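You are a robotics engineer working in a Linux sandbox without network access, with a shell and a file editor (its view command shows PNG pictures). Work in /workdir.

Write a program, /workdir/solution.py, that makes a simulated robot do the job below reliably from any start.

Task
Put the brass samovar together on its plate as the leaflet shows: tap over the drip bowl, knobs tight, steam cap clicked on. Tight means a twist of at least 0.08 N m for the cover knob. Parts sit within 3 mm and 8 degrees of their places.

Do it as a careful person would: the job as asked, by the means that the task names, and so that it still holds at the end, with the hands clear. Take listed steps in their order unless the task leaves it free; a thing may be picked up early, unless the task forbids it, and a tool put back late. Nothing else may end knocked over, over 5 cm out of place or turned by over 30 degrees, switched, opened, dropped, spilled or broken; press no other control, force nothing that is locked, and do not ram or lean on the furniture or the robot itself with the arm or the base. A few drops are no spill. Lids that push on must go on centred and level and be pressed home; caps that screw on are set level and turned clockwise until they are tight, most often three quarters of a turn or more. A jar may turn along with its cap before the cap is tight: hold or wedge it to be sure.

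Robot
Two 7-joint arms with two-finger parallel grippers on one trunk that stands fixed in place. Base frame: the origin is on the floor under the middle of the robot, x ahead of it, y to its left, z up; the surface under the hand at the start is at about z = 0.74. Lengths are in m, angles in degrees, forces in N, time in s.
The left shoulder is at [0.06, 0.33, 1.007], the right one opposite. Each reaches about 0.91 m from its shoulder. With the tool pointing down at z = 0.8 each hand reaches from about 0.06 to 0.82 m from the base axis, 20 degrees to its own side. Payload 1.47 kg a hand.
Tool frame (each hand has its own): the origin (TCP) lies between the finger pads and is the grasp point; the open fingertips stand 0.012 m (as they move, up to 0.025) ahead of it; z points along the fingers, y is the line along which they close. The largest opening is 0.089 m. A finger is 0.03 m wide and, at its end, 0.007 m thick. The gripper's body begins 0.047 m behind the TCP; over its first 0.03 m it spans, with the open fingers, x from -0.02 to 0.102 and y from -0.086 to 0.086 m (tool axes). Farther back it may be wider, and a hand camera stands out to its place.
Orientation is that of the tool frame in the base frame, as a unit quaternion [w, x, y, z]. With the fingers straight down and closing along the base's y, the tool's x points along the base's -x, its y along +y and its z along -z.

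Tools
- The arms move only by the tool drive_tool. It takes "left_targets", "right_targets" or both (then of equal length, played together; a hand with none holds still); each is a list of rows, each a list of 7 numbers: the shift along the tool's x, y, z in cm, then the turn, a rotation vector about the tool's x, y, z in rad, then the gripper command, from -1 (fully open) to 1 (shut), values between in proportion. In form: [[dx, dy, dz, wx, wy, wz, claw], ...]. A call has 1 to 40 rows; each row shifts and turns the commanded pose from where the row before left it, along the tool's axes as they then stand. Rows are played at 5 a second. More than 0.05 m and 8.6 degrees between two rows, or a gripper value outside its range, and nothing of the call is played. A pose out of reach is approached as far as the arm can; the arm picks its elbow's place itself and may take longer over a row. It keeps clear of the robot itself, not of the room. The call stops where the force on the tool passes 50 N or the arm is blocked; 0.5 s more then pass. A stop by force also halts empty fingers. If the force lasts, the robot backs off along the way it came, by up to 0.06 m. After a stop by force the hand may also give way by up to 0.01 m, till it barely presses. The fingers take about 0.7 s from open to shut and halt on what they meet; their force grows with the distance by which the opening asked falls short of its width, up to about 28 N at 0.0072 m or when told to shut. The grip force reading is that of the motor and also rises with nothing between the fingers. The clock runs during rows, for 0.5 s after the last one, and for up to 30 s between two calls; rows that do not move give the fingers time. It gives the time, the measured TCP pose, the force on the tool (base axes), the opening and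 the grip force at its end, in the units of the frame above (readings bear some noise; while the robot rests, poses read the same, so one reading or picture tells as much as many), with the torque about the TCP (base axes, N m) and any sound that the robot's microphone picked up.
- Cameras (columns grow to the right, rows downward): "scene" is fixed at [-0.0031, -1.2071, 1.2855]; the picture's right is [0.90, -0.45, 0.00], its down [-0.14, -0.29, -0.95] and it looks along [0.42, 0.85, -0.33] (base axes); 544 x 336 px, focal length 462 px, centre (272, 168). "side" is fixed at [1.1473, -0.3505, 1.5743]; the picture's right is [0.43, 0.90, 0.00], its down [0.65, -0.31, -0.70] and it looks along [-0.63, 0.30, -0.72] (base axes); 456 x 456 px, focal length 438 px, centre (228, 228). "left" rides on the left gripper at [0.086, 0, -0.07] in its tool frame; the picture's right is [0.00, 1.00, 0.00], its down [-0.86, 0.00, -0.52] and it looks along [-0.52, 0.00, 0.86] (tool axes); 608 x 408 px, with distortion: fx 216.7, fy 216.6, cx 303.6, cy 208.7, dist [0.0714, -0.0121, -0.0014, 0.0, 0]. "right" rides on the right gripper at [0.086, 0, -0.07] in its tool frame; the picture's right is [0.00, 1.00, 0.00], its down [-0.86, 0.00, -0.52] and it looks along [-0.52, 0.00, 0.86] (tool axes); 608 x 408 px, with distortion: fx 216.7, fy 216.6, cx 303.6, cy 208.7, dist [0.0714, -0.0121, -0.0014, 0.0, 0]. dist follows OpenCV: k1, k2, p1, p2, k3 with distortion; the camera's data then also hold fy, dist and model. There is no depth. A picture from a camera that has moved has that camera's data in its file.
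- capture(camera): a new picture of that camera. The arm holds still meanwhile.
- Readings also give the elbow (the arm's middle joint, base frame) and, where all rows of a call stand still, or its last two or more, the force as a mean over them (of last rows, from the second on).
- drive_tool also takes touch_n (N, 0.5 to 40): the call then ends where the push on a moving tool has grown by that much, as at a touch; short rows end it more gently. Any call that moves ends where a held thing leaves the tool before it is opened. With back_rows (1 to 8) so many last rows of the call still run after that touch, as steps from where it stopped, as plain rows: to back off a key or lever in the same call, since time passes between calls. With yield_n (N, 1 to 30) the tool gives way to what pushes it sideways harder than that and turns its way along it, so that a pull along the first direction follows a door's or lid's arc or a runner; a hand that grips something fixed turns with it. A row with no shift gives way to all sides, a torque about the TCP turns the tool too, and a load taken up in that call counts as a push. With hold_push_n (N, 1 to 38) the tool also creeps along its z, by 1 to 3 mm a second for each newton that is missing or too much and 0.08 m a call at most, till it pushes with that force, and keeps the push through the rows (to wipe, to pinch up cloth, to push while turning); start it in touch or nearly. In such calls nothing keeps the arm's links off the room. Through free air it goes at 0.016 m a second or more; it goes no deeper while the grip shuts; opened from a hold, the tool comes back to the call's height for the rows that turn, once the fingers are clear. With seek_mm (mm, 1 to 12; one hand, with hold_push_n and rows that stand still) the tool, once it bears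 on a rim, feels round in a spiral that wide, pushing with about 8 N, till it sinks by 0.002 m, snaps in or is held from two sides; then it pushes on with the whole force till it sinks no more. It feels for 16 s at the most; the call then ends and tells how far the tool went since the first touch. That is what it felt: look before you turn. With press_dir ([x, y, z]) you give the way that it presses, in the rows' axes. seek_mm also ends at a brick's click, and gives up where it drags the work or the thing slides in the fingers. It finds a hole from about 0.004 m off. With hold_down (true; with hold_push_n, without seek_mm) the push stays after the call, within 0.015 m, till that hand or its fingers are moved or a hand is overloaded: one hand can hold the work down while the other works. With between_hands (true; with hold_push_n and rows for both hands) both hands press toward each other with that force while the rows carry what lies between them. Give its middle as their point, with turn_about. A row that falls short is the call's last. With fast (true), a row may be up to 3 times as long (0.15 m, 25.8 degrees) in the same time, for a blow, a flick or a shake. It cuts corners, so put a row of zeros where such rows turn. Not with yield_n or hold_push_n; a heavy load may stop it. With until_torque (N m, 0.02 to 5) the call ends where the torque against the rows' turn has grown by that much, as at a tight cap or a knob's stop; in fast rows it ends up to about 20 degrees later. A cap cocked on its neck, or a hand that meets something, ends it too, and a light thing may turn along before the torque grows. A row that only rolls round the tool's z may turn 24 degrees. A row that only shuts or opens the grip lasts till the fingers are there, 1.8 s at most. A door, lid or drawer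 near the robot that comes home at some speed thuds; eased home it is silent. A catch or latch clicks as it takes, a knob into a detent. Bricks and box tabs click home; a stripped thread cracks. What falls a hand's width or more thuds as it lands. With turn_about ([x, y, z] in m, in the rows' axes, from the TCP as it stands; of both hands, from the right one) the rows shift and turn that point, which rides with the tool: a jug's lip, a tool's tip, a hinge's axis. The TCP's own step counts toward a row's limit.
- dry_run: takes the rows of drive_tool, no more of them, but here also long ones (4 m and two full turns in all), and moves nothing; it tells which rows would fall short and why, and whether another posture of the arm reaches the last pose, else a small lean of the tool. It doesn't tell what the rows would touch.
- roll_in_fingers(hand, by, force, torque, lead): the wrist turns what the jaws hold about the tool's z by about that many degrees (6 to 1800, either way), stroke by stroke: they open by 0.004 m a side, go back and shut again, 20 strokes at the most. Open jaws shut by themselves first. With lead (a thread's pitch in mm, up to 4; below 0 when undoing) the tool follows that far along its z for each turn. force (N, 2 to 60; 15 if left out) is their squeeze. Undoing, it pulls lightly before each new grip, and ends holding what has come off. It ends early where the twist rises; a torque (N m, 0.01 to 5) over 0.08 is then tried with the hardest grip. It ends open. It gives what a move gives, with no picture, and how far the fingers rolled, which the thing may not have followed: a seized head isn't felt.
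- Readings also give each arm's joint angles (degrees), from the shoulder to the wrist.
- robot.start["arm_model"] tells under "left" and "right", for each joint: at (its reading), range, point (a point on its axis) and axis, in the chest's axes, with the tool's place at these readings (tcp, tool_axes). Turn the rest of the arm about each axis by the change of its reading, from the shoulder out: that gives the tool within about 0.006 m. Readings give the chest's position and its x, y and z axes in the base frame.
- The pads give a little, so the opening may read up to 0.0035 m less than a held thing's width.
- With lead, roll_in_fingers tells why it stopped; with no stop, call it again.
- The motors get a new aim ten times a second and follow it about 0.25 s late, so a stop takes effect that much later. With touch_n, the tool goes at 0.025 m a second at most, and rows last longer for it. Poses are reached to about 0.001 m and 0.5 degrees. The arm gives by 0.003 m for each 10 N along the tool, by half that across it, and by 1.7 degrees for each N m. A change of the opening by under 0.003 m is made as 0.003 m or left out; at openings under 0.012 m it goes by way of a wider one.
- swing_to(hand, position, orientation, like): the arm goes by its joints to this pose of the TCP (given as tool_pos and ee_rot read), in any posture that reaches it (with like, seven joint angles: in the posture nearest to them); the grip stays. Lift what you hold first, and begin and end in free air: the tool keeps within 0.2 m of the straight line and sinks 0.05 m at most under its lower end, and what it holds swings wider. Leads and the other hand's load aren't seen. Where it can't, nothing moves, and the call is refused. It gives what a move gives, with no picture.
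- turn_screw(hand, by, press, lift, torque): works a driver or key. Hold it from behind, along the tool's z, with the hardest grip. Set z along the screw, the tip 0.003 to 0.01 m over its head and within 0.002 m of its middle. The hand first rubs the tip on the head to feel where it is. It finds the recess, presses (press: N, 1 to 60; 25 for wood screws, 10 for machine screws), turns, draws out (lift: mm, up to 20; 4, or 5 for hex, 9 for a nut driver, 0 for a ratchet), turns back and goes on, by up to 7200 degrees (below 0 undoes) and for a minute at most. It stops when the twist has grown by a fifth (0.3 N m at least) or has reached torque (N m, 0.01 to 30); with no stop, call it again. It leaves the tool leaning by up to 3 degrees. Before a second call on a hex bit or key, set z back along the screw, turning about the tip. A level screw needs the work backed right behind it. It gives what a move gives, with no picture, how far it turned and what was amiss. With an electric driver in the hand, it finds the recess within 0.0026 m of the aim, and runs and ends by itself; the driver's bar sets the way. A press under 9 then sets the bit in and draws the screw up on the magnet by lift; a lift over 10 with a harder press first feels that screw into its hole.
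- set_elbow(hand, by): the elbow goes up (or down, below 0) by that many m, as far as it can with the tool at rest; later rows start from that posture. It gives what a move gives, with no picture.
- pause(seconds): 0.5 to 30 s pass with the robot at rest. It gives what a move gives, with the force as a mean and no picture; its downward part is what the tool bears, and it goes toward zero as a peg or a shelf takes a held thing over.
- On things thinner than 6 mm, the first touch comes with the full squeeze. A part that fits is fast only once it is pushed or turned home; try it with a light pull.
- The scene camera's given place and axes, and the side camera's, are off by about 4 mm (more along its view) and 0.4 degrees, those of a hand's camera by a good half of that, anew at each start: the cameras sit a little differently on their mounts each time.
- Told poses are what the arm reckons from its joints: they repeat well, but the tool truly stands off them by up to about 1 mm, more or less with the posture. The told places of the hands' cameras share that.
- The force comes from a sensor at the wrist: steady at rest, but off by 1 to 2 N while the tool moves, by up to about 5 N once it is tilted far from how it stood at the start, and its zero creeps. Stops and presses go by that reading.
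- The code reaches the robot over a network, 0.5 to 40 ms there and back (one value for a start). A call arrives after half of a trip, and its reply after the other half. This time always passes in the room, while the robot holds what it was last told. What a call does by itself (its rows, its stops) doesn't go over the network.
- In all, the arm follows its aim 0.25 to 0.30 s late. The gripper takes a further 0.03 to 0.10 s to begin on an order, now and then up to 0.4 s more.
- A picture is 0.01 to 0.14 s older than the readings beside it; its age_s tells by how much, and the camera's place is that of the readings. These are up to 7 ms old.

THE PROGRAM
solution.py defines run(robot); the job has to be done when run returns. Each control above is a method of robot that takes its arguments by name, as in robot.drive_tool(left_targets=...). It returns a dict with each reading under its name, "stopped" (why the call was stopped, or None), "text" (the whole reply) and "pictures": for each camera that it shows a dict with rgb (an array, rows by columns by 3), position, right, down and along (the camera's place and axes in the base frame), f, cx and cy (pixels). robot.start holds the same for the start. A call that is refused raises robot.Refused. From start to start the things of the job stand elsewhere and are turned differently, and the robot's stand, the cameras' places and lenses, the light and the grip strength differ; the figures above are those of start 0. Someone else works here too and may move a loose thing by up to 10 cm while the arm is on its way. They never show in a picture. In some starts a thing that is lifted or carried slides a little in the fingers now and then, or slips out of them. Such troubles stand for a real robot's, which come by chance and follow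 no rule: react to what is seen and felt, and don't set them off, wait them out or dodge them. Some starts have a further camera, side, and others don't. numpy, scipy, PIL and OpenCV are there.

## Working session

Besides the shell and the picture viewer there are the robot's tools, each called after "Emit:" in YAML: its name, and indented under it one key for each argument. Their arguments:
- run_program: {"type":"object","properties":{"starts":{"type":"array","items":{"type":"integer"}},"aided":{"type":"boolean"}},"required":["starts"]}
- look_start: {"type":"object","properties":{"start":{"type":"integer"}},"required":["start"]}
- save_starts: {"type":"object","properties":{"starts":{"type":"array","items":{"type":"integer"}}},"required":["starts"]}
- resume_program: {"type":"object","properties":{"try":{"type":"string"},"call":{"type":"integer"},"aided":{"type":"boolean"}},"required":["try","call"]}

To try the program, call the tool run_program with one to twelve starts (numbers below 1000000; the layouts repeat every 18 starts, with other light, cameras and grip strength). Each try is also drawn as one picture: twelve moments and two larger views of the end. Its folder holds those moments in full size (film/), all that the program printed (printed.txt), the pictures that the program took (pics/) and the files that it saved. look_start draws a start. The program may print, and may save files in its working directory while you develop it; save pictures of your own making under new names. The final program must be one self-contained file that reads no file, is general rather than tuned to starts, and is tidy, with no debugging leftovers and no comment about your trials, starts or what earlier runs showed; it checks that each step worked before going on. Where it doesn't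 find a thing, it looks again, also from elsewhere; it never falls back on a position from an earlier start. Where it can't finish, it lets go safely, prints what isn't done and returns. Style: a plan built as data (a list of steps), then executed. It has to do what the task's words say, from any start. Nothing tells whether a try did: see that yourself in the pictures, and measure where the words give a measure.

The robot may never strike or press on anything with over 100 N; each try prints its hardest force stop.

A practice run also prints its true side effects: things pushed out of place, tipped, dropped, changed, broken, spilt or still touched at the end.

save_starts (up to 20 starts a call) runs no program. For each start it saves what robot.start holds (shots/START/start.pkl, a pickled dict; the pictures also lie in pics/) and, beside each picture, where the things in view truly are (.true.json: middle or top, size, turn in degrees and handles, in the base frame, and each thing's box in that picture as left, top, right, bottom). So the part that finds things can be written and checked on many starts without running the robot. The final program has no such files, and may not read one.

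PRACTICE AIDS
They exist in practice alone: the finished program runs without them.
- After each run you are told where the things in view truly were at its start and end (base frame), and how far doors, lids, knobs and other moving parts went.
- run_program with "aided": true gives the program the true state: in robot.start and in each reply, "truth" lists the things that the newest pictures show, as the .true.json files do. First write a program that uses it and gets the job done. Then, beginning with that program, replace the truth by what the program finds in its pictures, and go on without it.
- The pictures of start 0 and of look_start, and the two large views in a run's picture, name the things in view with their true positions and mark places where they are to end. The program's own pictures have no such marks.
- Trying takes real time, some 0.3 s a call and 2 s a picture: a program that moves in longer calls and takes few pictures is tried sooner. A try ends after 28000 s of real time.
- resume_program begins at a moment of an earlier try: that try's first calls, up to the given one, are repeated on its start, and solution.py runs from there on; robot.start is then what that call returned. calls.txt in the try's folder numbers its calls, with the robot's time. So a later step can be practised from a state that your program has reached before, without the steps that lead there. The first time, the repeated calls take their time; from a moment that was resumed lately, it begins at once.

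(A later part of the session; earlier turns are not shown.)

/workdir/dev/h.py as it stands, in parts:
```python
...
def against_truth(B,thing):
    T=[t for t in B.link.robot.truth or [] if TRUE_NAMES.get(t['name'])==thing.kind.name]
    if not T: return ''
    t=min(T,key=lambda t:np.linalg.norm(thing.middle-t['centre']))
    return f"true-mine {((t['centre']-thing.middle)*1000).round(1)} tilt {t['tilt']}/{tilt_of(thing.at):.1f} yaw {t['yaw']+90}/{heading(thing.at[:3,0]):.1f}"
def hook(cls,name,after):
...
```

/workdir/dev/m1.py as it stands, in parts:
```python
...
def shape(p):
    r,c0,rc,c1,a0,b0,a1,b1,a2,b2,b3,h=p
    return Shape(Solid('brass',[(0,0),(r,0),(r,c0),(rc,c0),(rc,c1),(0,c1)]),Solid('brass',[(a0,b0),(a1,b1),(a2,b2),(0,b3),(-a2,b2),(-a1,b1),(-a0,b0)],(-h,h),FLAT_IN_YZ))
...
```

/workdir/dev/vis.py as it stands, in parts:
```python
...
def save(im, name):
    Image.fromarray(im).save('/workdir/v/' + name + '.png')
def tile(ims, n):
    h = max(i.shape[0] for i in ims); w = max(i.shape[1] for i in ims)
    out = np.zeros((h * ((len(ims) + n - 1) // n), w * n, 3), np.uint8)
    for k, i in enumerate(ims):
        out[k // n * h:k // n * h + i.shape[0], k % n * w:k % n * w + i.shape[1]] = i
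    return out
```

```bash
cd /workdir/dev; ls ../runs/041_start74/dbg | grep 'cap.png' | tr '\n' ' '; cat > show2.py <<'E'
import sys,glob
from vis import *
ims=[]
for a in sys.argv[2:]:
  for f in sorted(glob.glob(f'/workdir/runs/{a}.png')):
    im=np.array(Image.open(f))
    for k in range(im.shape[1]//im.shape[0]):
        p=cv2.resize(im[:,k*im.shape[0]:(k+1)*im.shape[0]],(220,220),interpolation=cv2.INTER_AREA); cv2.putText(p,f.split('/')[-1][:-4],(3,14),0,.45,(255,255,255),1); ims.append(p)
save(tile(ims[:int(sys.argv[1])],6),'a')
E
python show2.py 30 '041_start74/dbg/*examine_cap' '041_start74/dbg/60*sight_cap' '041_start74/dbg/70*sight_cap'
```

```text
435_examine_cap.png 448_examine_cap.png 455_examine_cap.png 459_examine_cap.png 491_examine_cap.png 518_examine_cap.png 524_examine_cap.png 528_examine_cap.png 560_examine_cap.png 563_examine_cap.png 575_sight_cap.png 590_sight_cap.png 603_sight_cap.png 617_sight_cap.png 631_sight_cap.png 646_sight_cap.png 664_sight_cap.png 682_examine_cap.png 696_sight_cap.png 699_sight_cap.png 711_sits_cap.png 731_sits_cap.png 
```

View /workdir/v/a.png

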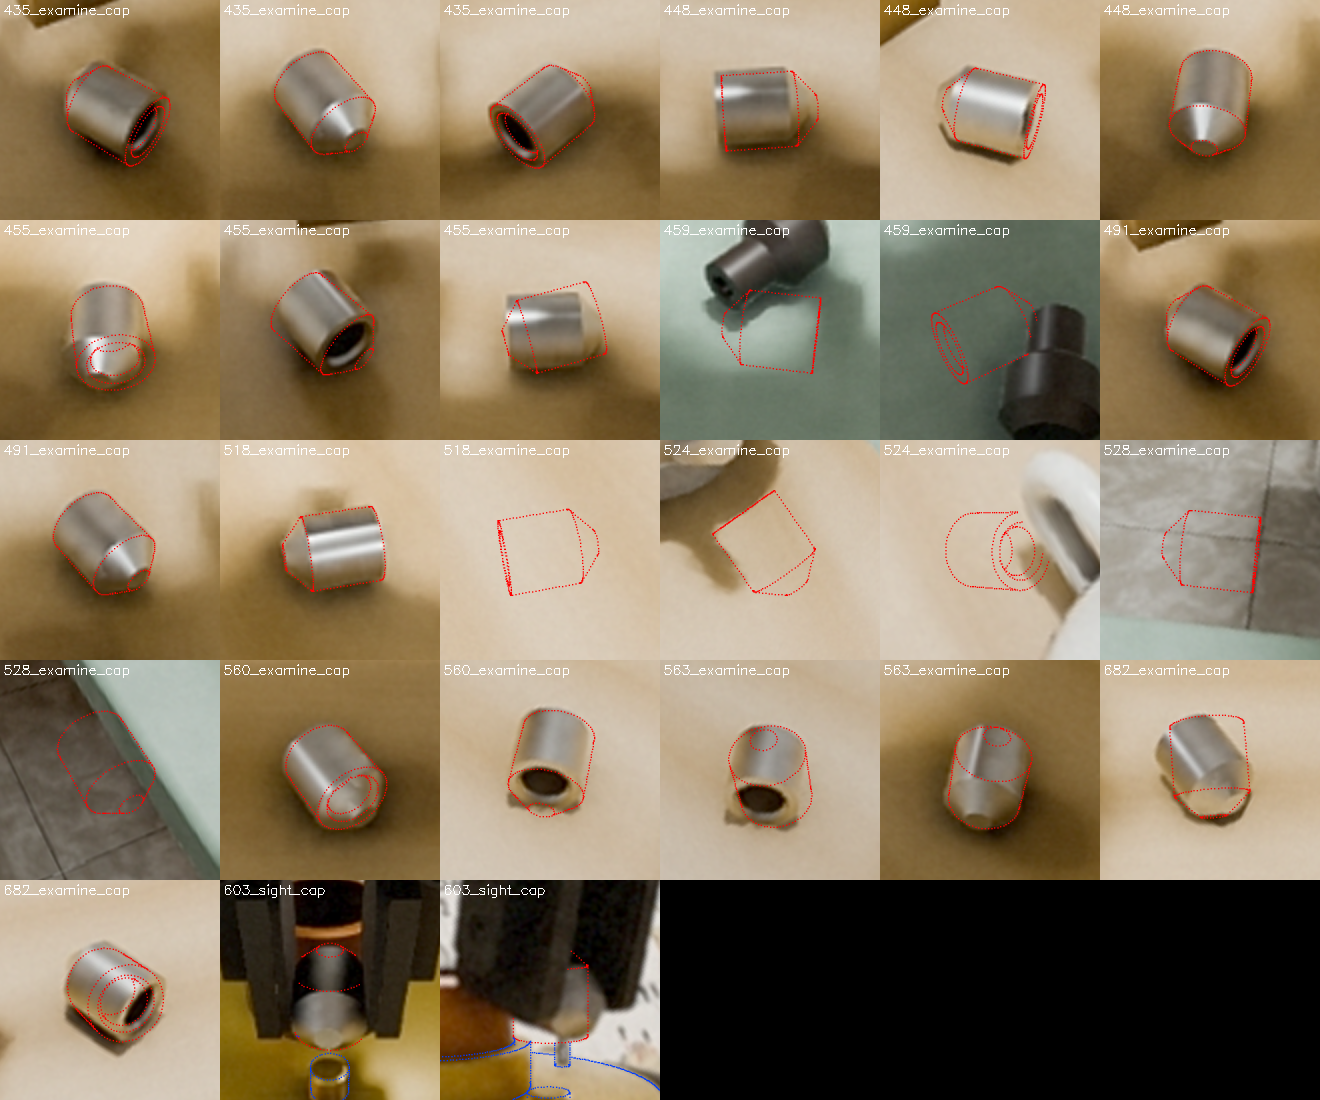

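```bash
cd /workdir/dev; sed -n 36,124p ../src/d_views.py; for f in ../runs/03[0-9]_*/log.txt ../runs/04*/log.txt; do grep -h 'examine cap' $f | sed "s|^ *# examine cap 1|$(echo $f | cut -d/ -f3)|; s/true-mine//; s/yaw.*//; s/  */ /g"; done | grep -v 041_start74 | paste - - | cut -c1-150
```

```text
@dataclass
class Camera:
    """What is learnt about a hand's camera: where it sits in the tool frame, and how it shows the board's wood."""
    mount: np.ndarray
    wood: tuple = (210, 180, 150)


class View:
    """A picture with its camera's pose and lens. free masks what the camera's own hand leaves to be seen;
    fingers and balls stand for the other arm."""

    def __init__(self, picture, camera, tool):
        self.rgb = np.ascontiguousarray(picture['rgb'][..., :3])
        self.focal = np.array([picture['f'], picture.get('fy', picture['f'])])
        self.centre = np.array([picture['cx'], picture['cy']])
        self.lens = picture.get('dist', np.zeros(5))
        self.camera, self.tool, self.eye = camera, tool, tool @ camera.mount
        self.free = np.zeros(self.rgb.shape[:2], np.uint8)
        self.free[3:-3, 3:-3] = 1
        self.fingers, self.balls = [], np.zeros((0, 4))
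        self.grains, self.tints = {}, {}

    def tint(self, colour):
        """How much each pixel looks like this colour, from 0 to 100. Steel is whatever stands out in grey."""
        if colour not in self.tints:
            smooth = cv2.GaussianBlur(self.rgb, (0, 0), 0.8)
            tones = np.log((smooth + np.float32(12)) / (np.float32(self.camera.wood) + 12))
            warm, yellow, light = tones[..., 0] - tones[..., 1], tones[..., 1] - tones[..., 2], tones.mean(2)
            around = cv2.resize(cv2.medianBlur(smooth[::4, ::4], 21), self.free.shape[::-1])
            odd = np.log((smooth + np.float32(12)) / (around + np.float32(12)))
            share = {
                'brass': lambda: np.maximum(ramp(yellow, 0.3, 0.7), ramp(odd.mean(2), 0.05, 0.15) * ramp(yellow, -0.1, 0)),
                'copper': lambda: ramp(warm - 0.12 * yellow, 0.25, 0.4),
                'black': lambda: ramp(odd.mean(2), -0.25, -0.7) * ramp(yellow, 0.9, 0.5),
                'blue': lambda: ramp(yellow, -0.22, -0.38),
                'white': lambda: ramp(yellow, -0.03, -0.1) * ramp(warm - 0.2 * light, -0.19, -0.14) * ramp(light, -0.6, -0.3),
                'steel': lambda: ramp(abs(odd).max(2), 0.1, 0.25) * ramp(yellow, 0.2, 0.05) * ramp(light, -1, -0.6)}[colour]()
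            self.tints[colour] = np.uint8(100 * share)
        return self.tints[colour]

    def project(self, points):
        p = (points - self.eye[:3, 3]) @ self.eye[:3, :3]
        depth = np.maximum(p[..., 2], 1e-4)
        x, y = p[..., 0] / depth, p[..., 1] / depth
        k1, k2, p1, p2, k3 = self.lens
        r2 = np.minimum(x * x + y * y, 3.5)
        gain = 1 + r2 * (k1 + r2 * (k2 + r2 * k3))
        u = x * gain + 2 * p1 * x * y + p2 * (r2 + 2 * x * x)
        v = y * gain + 2 * p2 * x * y + p1 * (r2 + 2 * y * y)
        return np.clip(np.stack([u, v], -1) * self.focal + self.centre, -3000, 3000)

    def shows(self, pixels):
        rows, columns = self.free.shape
        return self.free[np.clip(pixels[..., 1], 0, rows - 1).astype(int),
                         np.clip(pixels[..., 0], 0, columns - 1).astype(int)] > 0

    def sees(self, points, things=()):
        """Which points lie in the picture and are not hidden by the arms or by these things."""
        seen = self.shows(self.project(points))
        seen[seen] = in_sight(self.eye[:3, 3], points[seen], (*self.fingers, *things), self.balls)
        return seen

    def grain(self, blur):
        """The strength and doubled angle of the edges at each pixel, as two numbers of up to 100."""
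        if blur not in self.grains:
            smooth = cv2.GaussianBlur(self.rgb.astype(np.float32), (0, 0), 0.7 + 0.3 * blur)
            level = cv2.GaussianBlur(smooth.mean(2), (0, 0), 2) + 30
            across, down = (cv2.Sobel(smooth, -1, k, 1 - k) / (8 * level[..., None]) for k in (1, 0))
            tensor = np.dstack([(across ** 2 - down ** 2).sum(2), (2 * across * down).sum(2)])
            tensor /= np.linalg.norm(tensor, axis=2, keepdims=True) + (0.06 / (1 + 0.3 * blur)) ** 2
            if blur:
                tensor = cv2.GaussianBlur(tensor, (0, 0), 0.7 * blur)
            self.grains[blur] = np.round(100 * tensor).astype(np.int8).reshape(-1, 2).T.copy()
        return self.grains[blur]

    @cached_property
    def bustle(self):
        """How thickly edges lie about each pixel, from 0 to 100."""
        strength = np.hypot(*self.grain(0).astype(np.float32)).reshape(self.free.shape)
        return np.uint8(100 * ramp(cv2.GaussianBlur(strength, (0, 0), 2), 10, 40))

    def agreement(self, pixels, normals, blur):
        """How well the picture's edges at these pixels run across these normals, from -1 to 1."""
        columns = self.free.shape[1]
        index = pixels[..., 1].astype(np.int32) * columns + pixels[..., 0].astype(np.int32)
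        upright, slanted = (plane.take(index, mode='clip') for plane in self.grain(blur))
        a, b = normals.T.astype(np.float32)
        return upright * ((a * a - b * b) / 100) + slanted * (a * b / 50)

031_start18 [1. 0.51] [-0.3 -0.1 0.2] tilt 90/90.1 	031_start19 [1. 0.54] [ 0.3 -0.2 0. ] tilt 90/90.0 
031_start20 [1. 0.56] [ 0.5 -0.6 0.2] tilt 90/89.9 	031_start29 [0. 0.37] [ 326.1 -414.9 10.2] tilt 90/132.8 
031_start29 [0. 0.32] [ 279.5 -231.6 10.3] tilt 90/134.8 	031_start29 [1. 0.65] [ 324.6 -506.7 10.2] tilt 90/133.6 
031_start29 [0. 0.27] [ 330. -513. 11.7] tilt 90/90.0 	031_start29 [1. 0.65] [ 315.4 -564. 10.3] tilt 90/137.1 
031_start29 [0. 0.35] [ 322.4 -552.8 10.1] tilt 90/131.2 	031_start29 [0. 0.32] [ 332.4 -422.6 11.8] tilt 90/90.0 
031_start29 [0. 0.29] [326.9 -76.9 10.1] tilt 90/133.3 	031_start29 [1. 0.67] [ 0.6 -1.7 -0.2] tilt 90/90.0 
031_start31 [1. 0.65] [-0.1 -0.6 0.2] tilt 90/90.0 	031_start31 [0. 0.2] [-51.1 334.2 16.7] tilt 6/97.0 
031_start31 [0. 0.11] [-114.3 192.9 15.5] tilt 6/126.2 	031_start31 [0. 0.26] [-223.1 300.5 16.7] tilt 6/80.9 
031_start31 [0. 0.29] [184.5 12. 26.9] tilt 6/126.8 	031_start31 [0. 0.3] [-212.6 573.7 17.3] tilt 6/90.0 
031_start31 [0. 0.31] [ 211.4 -115.5 27.1] tilt 6/135.5 	031_start31 [0. 0.27] [169. 119.7 27. ] tilt 6/134.3 
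031_start31 [0. 0.36] [ 93.1 -98.7 23.5] tilt 6/116.7 	031_start31 [1. 0.55] [97.5 16.4 34. ] tilt 6/85.6 
031_start31 [0. 0.11] [119.5 27.3 28.1] tilt 6/97.6 	031_start31 [0. 0.28] [-33.3 -44.7 15.5] tilt 6/123.3 
031_start31 [0. 0.28] [120. 32.1 19.3] tilt 6/99.6 	031_start31 [0. 0.32] [-63.8 -33.9 15.7] tilt 6/137.3 
031_start31 [0. 0.34] [193.8 16.2 28.7] tilt 6/90.0 	031_start31 [0. 0.29] [-214. 570. 25.3] tilt 6/121.7 
031_start31 [0. 0.22] [ 154.3 -163.2 26.9] tilt 6/125.7 	031_start31 [0. 0.26] [ 223.6 -111.3 27.1] tilt 6/130.9 
031_start31 [0. 0.27] [198.1 -90.2 17.7] tilt 6/132.8 	031_start31 [0. 0.31] [ 0.5 -17. 15.4] tilt 6/123.3 
031_start31 [0. 0.34] [118.1 -92.2 26.4] tilt 6/133.1 	031_start31 [0. 0.36] [154. 32.3 27.4] tilt 6/84.2 
031_start31 [0. 0.28] [157.5 43.6 28.8] tilt 6/90.0 	031_start31 [0. 0.29] [ 93. -103.9 29.4] tilt 6/89.5 
031_start31 [0. 0.29] [152.1 -78.5 28.8] tilt 6/89.9 	031_start31 [0. 0.36] [-0.2 -0.2 -0.2] tilt 6/6.3 
031_start31 [0. 0.16] [169.2 11.7 27. ] tilt 6/127.5 	031_start31 [0. 0.23] [-181.2 619. 6.3] tilt 6/134.3 
031_start31 [0. 0.2] [ 164. -172.7 27. ] tilt 6/117.9 	031_start31 [0. 0.33] [ 217.8 -144. 28.8] tilt 6/89.9 
031_start31 [0. 0.2] [149.8 121.5 21.2] tilt 6/81.0 	031_start31 [0. 0.33] [170.1 160. 27. ] tilt 6/134.1 
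031_start31 [0. 0.34] [-44. -11.7 16.4] tilt 6/102.5 	031_start31 [0. 0.31] [118. -88.5 26.2] tilt 6/135.2 
031_start31 [0. 0.18] [178.6 15.7 27.1] tilt 6/130.8 	031_start31 [0. 0.28] [-213.3 574.2 17.3] tilt 6/90.0 
031_start31 [0. 0.37] [ 214.6 -118.4 27.1] tilt 6/134.0 	031_start31 [0. 0.33] [ 225.7 -110.3 28.7] tilt 6/90.0 
031_start31 [0. 0.23] [-31.8 53.2 9.3] tilt 0/14.0 	031_start31 [0. 0.31] [ 3.4 -4.1 11.6] tilt 0/121.4 
031_start32 [1. 0.7] [ 0.3 -0.5 -0.3] tilt 90/90.0 	034_start21 [1. 0.72] [-0.4 -0.3 -0. ] tilt 90/90.0 
034_start23 [1. 0.59] [ 0.2 0.3 -0.1] tilt 90/89.9 	034_start24 [1. 0.68] [-0. -0.3 -0.2] tilt 90/90.0 
034_start24 [1. 0.68] [-0.3 -0.3 -0.2] tilt 90/90.0 	034_start25 [1. 0.58] [-0.2 0.3 0.2] tilt 90/90.0 
034_start25 [1. 0.58] [-0.7 0. 0.3] tilt 90/90.0 	034_start25 [1. 0.58] [-0.6 -0.1 0.2] tilt 90/90.0 
034_start25 [1. 0.61] [-0.7 0.1 0. ] tilt 90/89.9 	034_start25 [1. 0.6] [-0.4 0.1 0.2] tilt 90/89.9 
034_start25 [1. 0.52] [-0.6 0.1 0.2] tilt 90/90.0 	034_start26 [1. 0.75] [ 0.3 -0. -0.3] tilt 90/90.1 
034_start27 [1. 0.62] [ 0.2 -0.4 -0.3] tilt 90/90.0 	034_start27 [1. 0.6] [-0.1 -0.4 -0.4] tilt 90/90.0 
034_start30 [1. 0.72] [-0.2 -0.2 -0.2] tilt 90/90.0 	034_start33 [1. 0.64] [ 0.5 -0.3 -0.2] tilt 90/90.0 
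034_start34 [1. 0.57] [-1.1 0.2 -0.2] tilt 90/90.0 	034_start34 [1. 0.58] [-1.4 0.5 -0.2] tilt 90/90.0 
034_start53 [1. 0.54] [-0.1 0.2 0.3] tilt 90/89.9 	034_start53 [1. 0.68] [ 0.2 -0.3 0.4] tilt 90/90.0 
035_start25 [1. 0.57] [-0.5 0.3 0.2] tilt 90/90.0 	035_start25 [1. 0.67] [ 0.1 -0.4 0.2] tilt 90/90.0 
041_start72 [0. 0.23] [ -5.7 -31.6 -1.2] tilt 89/138.7 	041_start72 [0. 0.19] [-173.5 43.3 -15.4] tilt 90/79.7 
041_start72 [0. 0.36] [ 228.6 -838.6 10.1] tilt 90/121.4 	041_start72 [1. 0.7] [ 0.1 -0.3 0.2] tilt 90/90.0 
041_start72 [1. 0.71] [ 0.2 -0.4 0.2] tilt 90/90.0 	041_start72 [1. 0.62] [-0.9 0.6 0.2] tilt 90/90.1 
041_start72 [1. 0.62] [-0.6 0.3 0.1] tilt 90/90.1 	041_start75 [1. 0.62] [0.2 0.1 0.1] tilt 90/90.0 
041_start75 [1. 0.6] [-0.1 -0.4 0.1] tilt 90/90.0 	041_start75 [1. 0.69] [0.3 0.3 0. ] tilt 90/90.0 
041_start77 [1. 0.65] [0.5 0.3 0.3] tilt 90/90.0 	041_start77 [1. 0.75] [0.3 0. 0.3] tilt 90/90.0 
041_start78 [1. 0.68] [-0.2 -0.1 -0.4] tilt 90/90.1 	041_start81 [1. 0.57] [ 0.3 -0.4 -0.5] tilt 90/90.0 
041_start81 [1. 0.59] [ 0.4 -0. -0.5] tilt 90/90.0 	041_start84 [1. 0.5] [ 0.7 -0.1 -0.2] tilt 90/90.0 
041_start87 [1. 0.72] [ 0. -0.5 -0.2] tilt 90/90.0 	041_start87 [1. 0.61] [-0.3 -0.2 -0.3] tilt 90/90.0 
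041_start87 [1. 0.57] [ 0. 0.3 -0.3] tilt 90/90.0 	
```

```bash
cd /workdir; ls; ls src dev; wc -l src/*.py; cat dev/build.sh; ls runs | tail -30
```

```text
dev
pics
runs
shots
show_true.py
solution.py
src
src_bak1
src_bak2
src_bak3
src_bak4
start0
v
dev:
a.txt
b.txt
ba.py
base0.py
bd.pkl
bd.py
build.sh
c1.py
c2.py
cache_004_start0.pkl
cache_004_start14.pkl
cache_005_start0.pkl
cfg.py
crops.py
d1.py
d2.py
d3.py
d4.py
d5.py
data.py
e1.py
e2.py
e3.py
e4.py
e5.py
e6.py
ed.py
fing0.py
fing1.py
go.sh
h.py
inst.pkl
k1.py
k2.py
k3.py
k4.py
kin1.py
lg.sh
lib.py
m1.py
mem.txt
mont.py
off.py
ov.py
p1.py
params.json
pm.py
poses.pkl
prof.out
s1.py
show.py
show2.py
sv.py
t1.py
t10.py
t11.py
t2.py
t3.py
t4.py
t5.py
t6.py
t7.py
t8.py
t9.py
tidy_036.py
tmp.py
tt.py
vis.py
w2.py
w3.py
w4.py
why.py
x1.py
x2.py
x3.py
x4.py
x5.py
x6.py

src:
a_geometry.py
b_parts.py
c_hand.py
d_views.py
e_room.py
f_finding.py
g_arm.py
h_holds.py
i_survey.py
j_plan.py
k_mover.py
l_fitter.py
   297 src/a_geometry.py
   163 src/b_parts.py
   128 src/c_hand.py
   216 src/d_views.py
    92 src/e_room.py
   277 src/f_finding.py
   329 src/g_arm.py
   225 src/h_holds.py
   166 src/i_survey.py
    55 src/j_plan.py
   304 src/k_mover.py
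   251 src/l_fitter.py
  2503 total
#!/bin/bash
# usage: build.sh [extra files]; concatenates src and the extras into solution.py
cd /workdir; out=solution.py; : > $out
for f in src/*.py "$@"; do cat $f >> $out; printf '\n\n' >> $out; done
python3 -c "import ast;ast.parse(open('/workdir/solution.py').read())"
034_start27
034_start30
034_start33
034_start34
034_start53
035_start25
036_start40
036_start43
036_start44
036_start46
036_start47
036_start49
036_start50
036_start55
036_start56
036_start71
037_start46
037_start56
038_start56
039_start56
040_start46
041_start72
041_start74
041_start75
041_start77
041_start78
041_start81
041_start84
041_start87
kin
```

```bash
cd /workdir; cat src/a_geometry.py src/b_parts.py
```

```text
"""Puts the brass samovar together.

The parts are found by fitting simple solid models to the pictures of the hands' cameras. PLAN lists the steps and
SEATS tells where each part goes; a Fitter carries the steps out, checks each, and tries again after a setback.
"""
from collections import Counter
from contextlib import suppress
from dataclasses import dataclass
from functools import cache, cached_property
from itertools import product

import cv2
import numpy as np
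from scipy import ndimage
from scipy.linalg import block_diag
from scipy.sparse.csgraph import dijkstra
from scipy.spatial import cKDTree
from scipy.spatial.distance import cdist
from scipy.spatial.transform import Rotation

# ---------------------------------------------------------------- poses (4 x 4, metres)

MM = 0.001
X, Y, Z = np.eye(3)


def unit(v):
    v = np.asarray(v, float)
    return v / np.maximum(np.linalg.norm(v, axis=-1, keepdims=True), 1e-12)


def pose(rotation=None, place=(0, 0, 0)):
    T = np.eye(4)
    if rotation is not None:
        T[:3, :3] = rotation
    T[:3, 3] = place
    return T


def shift(*v):
    return pose(None, v if len(v) == 3 else v[0])


def spin(vector, about=(0, 0, 0)):
    R = cv2.Rodrigues(np.asarray(vector, float))[0]
    return pose(R, np.asarray(about) - R @ about)


def turn(axis, degrees, about=(0, 0, 0)):
    return spin(unit(axis) * np.radians(degrees), about)


def inverse(T):
    return np.linalg.inv(T)


def apply(T, points):
    return np.asarray(points) @ T[:3, :3].T + T[:3, 3]


def apply_each(poses, points):
    return points @ poses[:, :3, :3].transpose(0, 2, 1) + poses[:, None, :3, 3]


def frame(y, z, place):
    """The pose with this z axis and, as nearly as can be, this y axis."""
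    x = unit(np.cross(y, z))
    return pose(np.array([x, np.cross(unit(z), x), unit(z)]).T, place)


def rotation_vector(T):
    return Rotation.from_matrix(T[..., :3, :3]).as_rotvec()


def angle_between(A, B):
    cosine = (np.sum(A[..., :3, :3] * B[..., :3, :3], axis=(-1, -2)) - 1) / 2
    return np.degrees(np.arccos(np.clip(cosine, -1, 1)))


def distance(A, B):
    return np.linalg.norm(A[..., :3, 3] - B[..., :3, 3], axis=-1)


def tilt_of(T):
    return np.degrees(np.arccos(np.clip(T[2, 2], -1, 1)))


def heading(v):
    return np.degrees(np.arctan2(v[1], v[0]))


def wrap(degrees, period=360):
    return (degrees + period / 2) % period - period / 2


def align(a, b, about=(0, 0, 0)):
    """The shortest turn that takes direction a to direction b."""
    a, b = unit(a), unit(b)
    axis = np.cross(a, b)
    if np.linalg.norm(axis) < 1e-9:
        axis = np.cross(a, X if abs(a[0]) < 0.9 else Y)
    return spin(unit(axis) * np.arccos(np.clip(a @ b, -1, 1)), about)


def between(A, B, count):
    """count poses on the straight way from A to B, B included."""
    part = np.arange(1, count + 1)[:, None] / count
    out = np.tile(np.eye(4), (count, 1, 1))
    out[:, :3, :3] = A[:3, :3] @ Rotation.from_rotvec(part * rotation_vector(inverse(A) @ B)).as_matrix()
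    out[:, :3, 3] = A[:3, 3] + part * (B[:3, 3] - A[:3, 3])
    return out


# ---------------------------------------------------------------- solids (given in millimetres)

class Solid:
    """An outline that is turned about z (no span) or drawn out along z (span), placed in a part."""

    def __init__(self, colour, outline, span=None, frame=None):
        self.colour = colour
        self.outline = np.array(outline, float) * MM
        self.span = None if span is None else np.array(span, float) * MM
        self.frame = np.eye(4) if frame is None else frame
        self.sides = np.roll(self.outline, -1, 0) - self.outline
        self.lengths = np.linalg.norm(self.sides, axis=1)
        area = np.sum(self.outline[:, 0] * self.sides[:, 1] - self.outline[:, 1] * self.sides[:, 0])
        self.normals = np.sign(area) * unit(self.sides[:, ::-1] * [1, -1])
        self.sharp = np.sum(self.normals * np.roll(self.normals, 1, 0), 1) < np.cos(np.radians(33))

    def points(self, side, along, third):
        """Points at a share along a side; third is the angle round z or the share of the span."""
        a, b = (self.outline[side] + self.sides[side] * along[:, None]).T
        if self.span is None:
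            return apply(self.frame, np.stack([a * np.cos(third), a * np.sin(third), b], 1))
        return apply(self.frame, np.stack([a, b, self.span[0] + third * np.diff(self.span)], 1))

    @staticmethod
    def divide(lengths, spacing):
        """For stretches of these lengths: which stretch each sample lies on, and where on it."""
        counts = np.floor(lengths / spacing + 0.6).astype(int)
        which = np.repeat(np.arange(len(counts)), counts)
        return which, (np.arange(len(which)) - (np.cumsum(counts) - counts)[which] + 0.5) / counts[which]

    def edge_samples(self, eye, spacing):
        """Creases and outlines as seen from eye: rows of side, along, third and the way they run."""
        eye = apply(inverse(self.frame), eye)
        a, b = self.outline.T
        found = []
        if self.span is None:
            radial, axial = self.normals.T
            with np.errstate(all='ignore'):
                cosine = (radial * a + axial * (b - eye[2])) / (radial * np.hypot(eye[0], eye[1]))
            side, share = self.divide(2 * np.pi * a, spacing)
            toward = eye[0] * np.cos(share * 2 * np.pi) + eye[1] * np.sin(share * 2 * np.pi) - a[side]
            facing = [radial[s] * toward + axial[s] * (eye[2] - b[side]) > 0 for s in (side, side - 1)]
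            keep = self.sharp[side] | (facing[0] != facing[1])
            found.append((side[keep], 0 * share[keep], share[keep] * 2 * np.pi, 1))
            side, share = self.divide(self.lengths * (abs(cosine) < 1) * (a + np.roll(a, -1) > 0), spacing)
            for sign in (-1, 1):
                found.append((side, share, np.arctan2(eye[1], eye[0]) + sign * np.arccos(cosine[side]), 0))
        else:
            side, share = self.divide(self.lengths, spacing)
            found += [(side, share, 0 * share + end, 0) for end in (0, 1)]
            side, share = self.divide(abs(np.diff(self.span)) * self.sharp, spacing)
            found.append((side, 0 * share, share, 1))
        return [np.concatenate([np.broadcast_to(f[k], f[0].shape) for f in found]) for k in range(4)]

    def edges(self, eye, spacing):
        side, along, third, way = self.edge_samples(eye, spacing)
        points = self.points(side, along, third)
        return points, unit(self.points(side, along + 1e-3 * (1 - way), third + 1e-3 * way) - points)

    def surface(self, spacing):
        side, along = self.divide(np.maximum(self.lengths, spacing), spacing)
        side, along = np.r_[side, np.arange(len(self.sides))], np.r_[along, 0 * self.lengths]
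        if self.span is None:
            radius = self.outline[side, 0] + self.sides[side, 0] * along
            which, share = self.divide(np.maximum(2 * np.pi * radius, spacing * (radius > 0)), spacing)
            return self.points(side[which], along[which], share * 2 * np.pi)
        shares = np.linspace(0, 1, int(abs(np.diff(self.span)[0]) / spacing) + 2)
        return np.concatenate([self.points(side, along, 0 * along + share) for share in shares])

    @cached_property
    def corners(self):
        """Points whose convex hull is that of the solid."""
        thirds = np.arange(24) * np.pi / 12 if self.span is None else (0.0, 1.0)
        side, third = np.array(list(product(range(len(self.sides)), thirds))).T
        return self.points(side.astype(int), 0 * side, third)

    def outline_distance(self, a, b):
        nearest, inside = np.full(a.shape, np.inf), np.zeros(a.shape, bool)
        for (a0, b0), (da, db) in zip(self.outline, self.sides):
            if db:
                inside ^= ((b0 > b) != (b0 + db > b)) & (a < a0 + (b - b0) * da / db)
            if self.span is not None or a0 or da:
                t = np.clip(((a - a0) * da + (b - b0) * db) / (da * da + db * db + 1e-18), 0, 1)
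                nearest = np.minimum(nearest, np.hypot(a - a0 - t * da, b - b0 - t * db))
        return np.where(inside, -nearest, nearest)

    def distance(self, points):
        p = apply(inverse(self.frame), points)
        if self.span is None:
            return self.outline_distance(np.hypot(p[..., 0], p[..., 1]), p[..., 2])
        flat = self.outline_distance(p[..., 0], p[..., 1])
        ends = abs(p[..., 2] - self.span.mean()) - abs(np.diff(self.span)[0]) / 2
        return np.minimum(np.maximum(flat, ends), 0) + np.hypot(np.maximum(flat, 0), np.maximum(ends, 0))


def placed(x=0, y=0, z=0, axis=Z):
    return shift(x * MM, y * MM, z * MM) @ align(Z, axis)


def box(colour, xs, ys, zs, frame=None):
    return Solid(colour, [(xs[0], ys[0]), (xs[1], ys[0]), (xs[1], ys[1]), (xs[0], ys[1])], zs, frame)


def rod(colour, radius, start, end, bore=0):
    way = np.subtract(end, start)
    length = np.linalg.norm(way)
    return Solid(colour, [(bore, 0), (radius, 0), (radius, length), (bore, length)], None, placed(*start, way))


class Shape:
    """A union of solids with a tabulated signed distance."""

    MARGIN = 0.008

    def __init__(self, *solids):
        self.solids = solids
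        corners = np.concatenate([s.corners for s in solids])
        self.low, self.high = corners.min(0), corners.max(0)
        self.middle = (self.low + self.high) / 2
        self.radius = np.linalg.norm(corners - self.middle, axis=1).max()
        self.cell = max(0.0005, np.prod(self.high - self.low + 2 * self.MARGIN) ** (1 / 3) / 105)
        self.origin = self.low - self.MARGIN

    @cached_property
    def table(self):
        axes = [np.arange(a, b + self.MARGIN + self.cell, self.cell) for a, b in zip(self.origin, self.high)]
        table = np.full([len(a) for a in axes], np.inf, np.float32)
        for solid in self.solids:
            corners = solid.corners
            reach = 3 * self.MARGIN
            first = np.maximum((corners.min(0) - reach - self.origin) // self.cell, 0).astype(int)
            last = ((corners.max(0) + reach - self.origin) // self.cell + 2).astype(int)
            for i in range(first[0], min(last[0], len(table)), 16):
                cut = (slice(i, min(i + 16, last[0])), slice(first[1], last[1]), slice(first[2], last[2]))
                grid = np.stack(np.meshgrid(*[a[c] for a, c in zip(axes, cut)], indexing='ij'), -1)
                table[cut] = np.minimum(table[cut], solid.distance(grid))
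        far = (ndimage.distance_transform_edt(table > self.cell) * self.cell).astype(np.float32)
        return np.where(table < 3 * self.MARGIN, table, far)

    def distance(self, points):
        """Signed distance of points (part frame) from the surface."""
        index = (np.asarray(points) - self.origin) / self.cell
        inside = np.clip(index, 0, np.array(self.table.shape) - 1)
        outside = np.sqrt(np.sum((index - inside) ** 2, -1)) * self.cell
        value = ndimage.map_coordinates(self.table, np.moveaxis(inside, -1, 0), order=1)
        return np.where(outside > 0, np.sqrt(value ** 2 + outside * (outside + 2 * self.MARGIN)), value)

    def skin(self, spacing):
        """Points spread over the surface."""
        points = np.concatenate([solid.surface(spacing) for solid in self.solids])
        return points[self.distance(points) > -0.0006]

    def hides(self, points, eye):
        """Which of the points (part frame) the shape hides from eye."""
        rays = unit(eye - points)
        offset = points - self.middle
        along = -np.sum(offset * rays, 1)
        half = np.sqrt(np.maximum(along ** 2 - np.sum(offset ** 2, 1) + self.radius ** 2, 0))
        run = np.maximum(along - half, 1.5 * self.cell)
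        end = np.minimum(along + half, np.linalg.norm(eye - points, axis=1))
        hidden = np.zeros(len(points), bool)
        live = np.flatnonzero(run < end)
        stride = np.arange(6) * 1.5 * self.cell
        while len(live):
            ahead = self.distance(points[live, None] + rays[live, None] * (run[live, None] + stride)[..., None])
            hidden[live] = ahead.min(1) < -0.25 * self.cell
            run[live] += stride[-1] + np.maximum(ahead[:, -1], stride[1])
            live = live[~hidden[live] & (run[live] < end[live])]
        return hidden

    def boldness(self, points, ways, eye):
        """How clearly these edges should show from eye: fully on the silhouette, less so within it."""
        rays = unit(points - eye)
        aside = unit(np.cross(rays, ways)) * 2.5 * self.cell
        behind = points + rays * 2 * self.radius
        inner = self.hides(np.r_[behind + aside, behind - aside], eye).reshape(2, -1).all(0)
        return np.where(inner, 0.2 if self.radius < 0.02 else 0.5, 1.0)

    def edges(self, eye, spacing, which=slice(None)):
        """The edges of these solids that are seen from eye (part frame): points and directions."""
        found = [s.edges(eye, spacing) for s in self.solids[which]]
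        points, ways = (np.concatenate([f[k] for f in found]) for k in (0, 1))
        keep = ~self.hides(points, eye) & (self.distance(points) > -0.4 * self.cell)
        return points[keep], ways[keep]
# ---------------------------------------------------------------- the parts (millimetres)
# Each stands on its origin as it does in the finished samovar, whose tap points along -x.

FLAT_IN_YZ = pose(np.array([[0, 0, 1], [1, 0, 0], [0, 1, 0.0]]))
FLAT_IN_XZ = pose(np.array([[1, 0, 0], [0, 0, -1], [0, 1, 0.0]]))


def mirrored(half):
    return half + [(a, -b) for a, b in half[::-1]]


def rods(colour, radius, corners):
    return [rod(colour, radius, a, b) for a, b in zip(corners, corners[1:])]


def side_socket(frame):
    walls = [((-11.5, 11.5), (68.3, 71)), ((-11.5, 11.5), (59, 62.7)),
             ((-11.5, -9.3), (62.7, 68.3)), ((9.3, 11.5), (62.7, 68.3))]
    return [box('brass', xs, ys, (85.4, 106), frame) for xs, ys in walls]


PLATE = Shape(
    Solid('steel', mirrored([(69.6, 14.5), (59.2, 42), (40.2, 63.5), (17, 76.3), (-10.9, 80.9), (-39.3, 76.4),
                             (-130.1, 50.8), (-144.5, 42.9), (-158.7, 26.9), (-165.4, 9.5)]), (0, 3.6)),
    rod('steel', 49.4, (0, 0, 3.6), (0, 0, 7.7), 46.4), rod('steel', 26.3, (-110, 0, 3.6), (-110, 0, 7.7), 22.5))
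FOOT = Shape(Solid('brass', [(0, 0), (45, 0), (45, 7.6), (33, 13), (24, 19.7), (24, 36), (27, 50), (21.9, 50),
                             (20.6, 48.4), (20.6, 37), (0, 37)]))
BOWL = Shape(Solid('brass', [(0, 0), (21.4, 0), (21.4, 5), (19, 8), (36, 20), (36, 34), (32.8, 34), (32.8, 22.3),
                             (19, 7), (0, 7)]))
TANK = Shape(
    Solid('brass', [(0, 0), (20, 0), (20, 12), (27, 12), (44, 23), (54.3, 35.4), (59.8, 54.8), (59.8, 125), (57, 125),
                    (57, 55), (51.5, 36.5), (38, 22), (24, 22), (24, 33.5), (21.9, 33.5), (20.7, 32), (20.7, 22), (0, 22)]),
    *side_socket(turn(Z, 0)), *side_socket(turn(Z, 180)),
    rod('brass', 5.8, (-56, 0, 44.7), (-80, 0, 44.7)), rod('brass', 9.4, (-89, 0, 35.7), (-89, 0, 57.7), 6.6),
    *rods('brass', 3.9, [(-98, 0, 45.2), (-109.4, 0, 42.7), (-112.3, 0, 28.3)]))
HANDLE = Shape(
    Solid('brass', [(-1.7, 0), (1.7, 0), (1.7, 21.6), (16, 21.8), (16, 25.4), (-1.7, 25.4)], (-7.7, 7.7), FLAT_IN_XZ),
    Solid('black', [(0, -25), (4.4, -25), (6.6, -22.9), (6.6, 22.9), (4.4, 25), (0, 25)], None, placed(20.7, 0, 26.6, Y)))
LEVER = Shape(
    Solid('brass', [(0, 0), (4.6, 0), (4.6, 18.2), (8, 18.2), (8, 21.3), (0, 21.3)]),
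    Solid('brass', [(3, 20.5), (14.5, 33), (11, 44), (0, 50), (-11, 44), (-14.5, 33), (-3, 20.5)], (-2.7, 2.7), FLAT_IN_YZ))
TUBE = Shape(Solid('copper', [(16.6, 0), (18.3, 0), (19.8, 1.5), (19.8, 138.5), (18.3, 140), (16.6, 140)]))
COVER = Shape(
    Solid('brass', [(20.4, 7.5), (52, 5), (52, 0), (56.3, 0), (56.3, 5), (61, 5), (61, 8), (24.7, 10.5), (24.7, 23),
                    (20.4, 23)]),
    rod('steel', 2.4, (0, 46.5, 9), (0, 46.5, 20.3)), rod('steel', 2.4, (0, -46.5, 9), (0, -46.5, 20.3)),
    rod('brass', 4.9, (-43.3, 0, 9), (-43.3, 0, 17.1)))
CAP = Shape(Solid('steel', [(0, 9), (5.3, 9), (5.3, 1.5), (6.3, 0), (8.5, 0), (8.5, 16), (2.9, 21), (0, 21)]))
KNOB = Shape(Solid('black', [(0, 12), (3.3, 12), (3.3, 0), (6.3, 0), (6.3, 12.2), (10.5, 15.9), (10.5, 25.8),
                             (6.8, 30), (0, 30)]))
CROWN = Shape(Solid('brass', [(20.5, 0), (24, 0), (24, 11.4), (30, 23.2), (30, 36), (27.7, 36), (26.5, 34.5),
                              (26.5, 26), (16.8, 26), (16.8, 12), (20.5, 12)]))
POT = Shape(
    Solid('white', [(0, 0), (25.5, 0), (25.5, 6), (31.4, 13), (37, 20), (40, 27), (41, 34), (40.6, 40), (38.6, 45.5),
                    (33.4, 52), (25.6, 58.5), (19.9, 58.5), (34, 45), (37, 34), (32, 20), (22, 9), (0, 9)]),
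    rod('blue', 25.6, (0, 0, 58.5), (0, 0, 68), 19.9), rod('blue', 41.3, (0, 0, 31), (0, 0, 37), 39),
    *rods('white', 5, [(0, 39, 28.2), (0, 53.7, 36.5), (0, 62.1, 59.1)]),
    *rods('white', 4, [(0, -34, 50), (0, -56, 52), (0, -64, 42), (0, -57, 31), (0, -39, 25)]))
LID = Shape(Solid('white', [(0, 0), (19, 0), (19, 7), (24, 7), (24, 10), (7, 16.1), (0, 16.1)]),
            Solid('blue', [(0, 16.1), (6.1, 16.1), (7.4, 27.8), (3.9, 31), (0, 31)]))
BOARD = Shape(box('wood', (-170, 170), (-440, 440), (-12, 0)),
              *[box('wood', (-15, 13), (y, y + 5), (0, 20)) for y in (382.5, 391.5, -392, -383)],
              rod('wood', 17, (99, 380.5, 0), (99, 380.5, 18)), rod('wood', 12, (-101, 380.5, 0), (-101, 380.5, 18), 5),
              rod('wood', 26, (85, 217, 0), (85, 217, 9), 21))
LEAFLET = Shape(Solid('white', [(-96, 0), (96, 0), (56, 265)], (-210, 210), FLAT_IN_XZ))
PAD = Shape(box('black', (-15, 15), (0, 7.3), (-12, 0)), box('black', (-15.5, 15.5), (0, 13), (-45, -11)),
            box('black', (-10, 10), (1, 24), (-70, -45)))


@dataclass(eq=False)
class Kind:
    """A sort of thing. cue: the colour that gives it away; turns: how many alike ways it has about its z (0: any);
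    tilts: the leans about its y in which it may lie; body: so many of its first solids are round about z."""
    name: str
    shape: Shape
    cue: str
    turns: int
    tilts: tuple = (0,)
    body: int = 0

    @cached_property
    def core(self):
        """The same without what sticks out from its round body."""
        if not self.body:
            return self
        return Kind(self.name, Shape(*self.shape.solids[:self.body]), self.cue, 0, self.tilts)

    @cached_property
    def skin(self):
        return self.shape.skin(max(0.004, self.shape.radius / 7))

    @cached_property
    def rests(self):
        """The orientations in which to look for it."""
        found = []
        for tilt in self.tilts:
            period = 360 if tilt % 180 else 360 // (self.turns or 360)
            found += [turn(Z, yaw) @ turn(Y, tilt) for yaw in range(0, period, 15)]
        return np.array(found)

    @cached_property
    def symmetries(self):
        return np.array([turn(Z, angle) for angle in range(0, 360, 360 // (self.turns or 24))])

    @cache
    def outline(self, number):
        """Forty-eight of its edge points and their directions, as seen from this one of the COMPASS directions."""
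        eye = self.shape.middle + COMPASS[number] * (0.25 + self.shape.radius)
        points, ways = self.shape.edges(eye, self.shape.radius / 14)
        length = np.linalg.norm(np.cross(ways, COMPASS[number]), axis=1) * self.shape.boldness(points, ways, eye)
        chosen = np.searchsorted(np.cumsum(length), (np.arange(48) + 0.5) / 48 * length.sum())
        return points[chosen], ways[chosen]


def spread_directions(count):
    height = 1 - (2 * np.arange(count) + 1) / count
    angle = np.arange(count) * np.pi * (3 - np.sqrt(5))
    width = np.sqrt(1 - height ** 2)
    return np.stack([width * np.cos(angle), width * np.sin(angle), height], 1)


COMPASS = spread_directions(200)


@dataclass(eq=False)
class Thing:
    """at: its pose, or None while that is not known; last: the pose that it had before it was lost."""
    name: str
    kind: Kind
    at: np.ndarray = None
    last: np.ndarray = None

    @property
    def middle(self):
        return apply(self.at, self.kind.shape.middle)

    def marks(self, below=np.inf):
        """Some thirty points spread over it, up to this height in its own frame."""
        skin = self.kind.skin[self.kind.skin[:, 2] < below]
        return apply(self.at, skin[::len(skin) // 30 + 1])

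    def lose(self):
        if self.at is not None:
            self.last, self.at = self.at, None


KINDS = {kind.name: kind for kind in (
    Kind('board', BOARD, 'wood', 1),
    Kind('leaflet', LEAFLET, 'white', 1),
    Kind('pad', PAD, 'black', 1),
    Kind('plate', PLATE, 'steel', 1),
    Kind('foot', FOOT, 'brass', 0, (0, 113, 180)),
    Kind('bowl', BOWL, 'brass', 0, (0, 30, 180)),
    Kind('tank', TANK, 'brass', 1, (0, 43, 90), 1),
    Kind('handle', HANDLE, 'black', 1, (0, 22, 43, 63, 90, 120, 145, 160, 200, 270, 325)),
    Kind('lever', LEVER, 'brass', 2, (0, 85)),
    Kind('tube', TUBE, 'copper', 0, (0, 90)),
    Kind('cover', COVER, 'brass', 1, (0, 160), 1),
    Kind('cap', CAP, 'steel', 0, (0, 90, 130)),
    Kind('knob', KNOB, 'black', 0, (0, 70, 90, 130, 180)),
    Kind('crown', CROWN, 'brass', 0, (0, 29, 80, 180)),
    Kind('pot', POT, 'blue', 1, (0, 45, 100), 3),
    Kind('lid', LID, 'blue', 0, (0, 25, 130)))}
```

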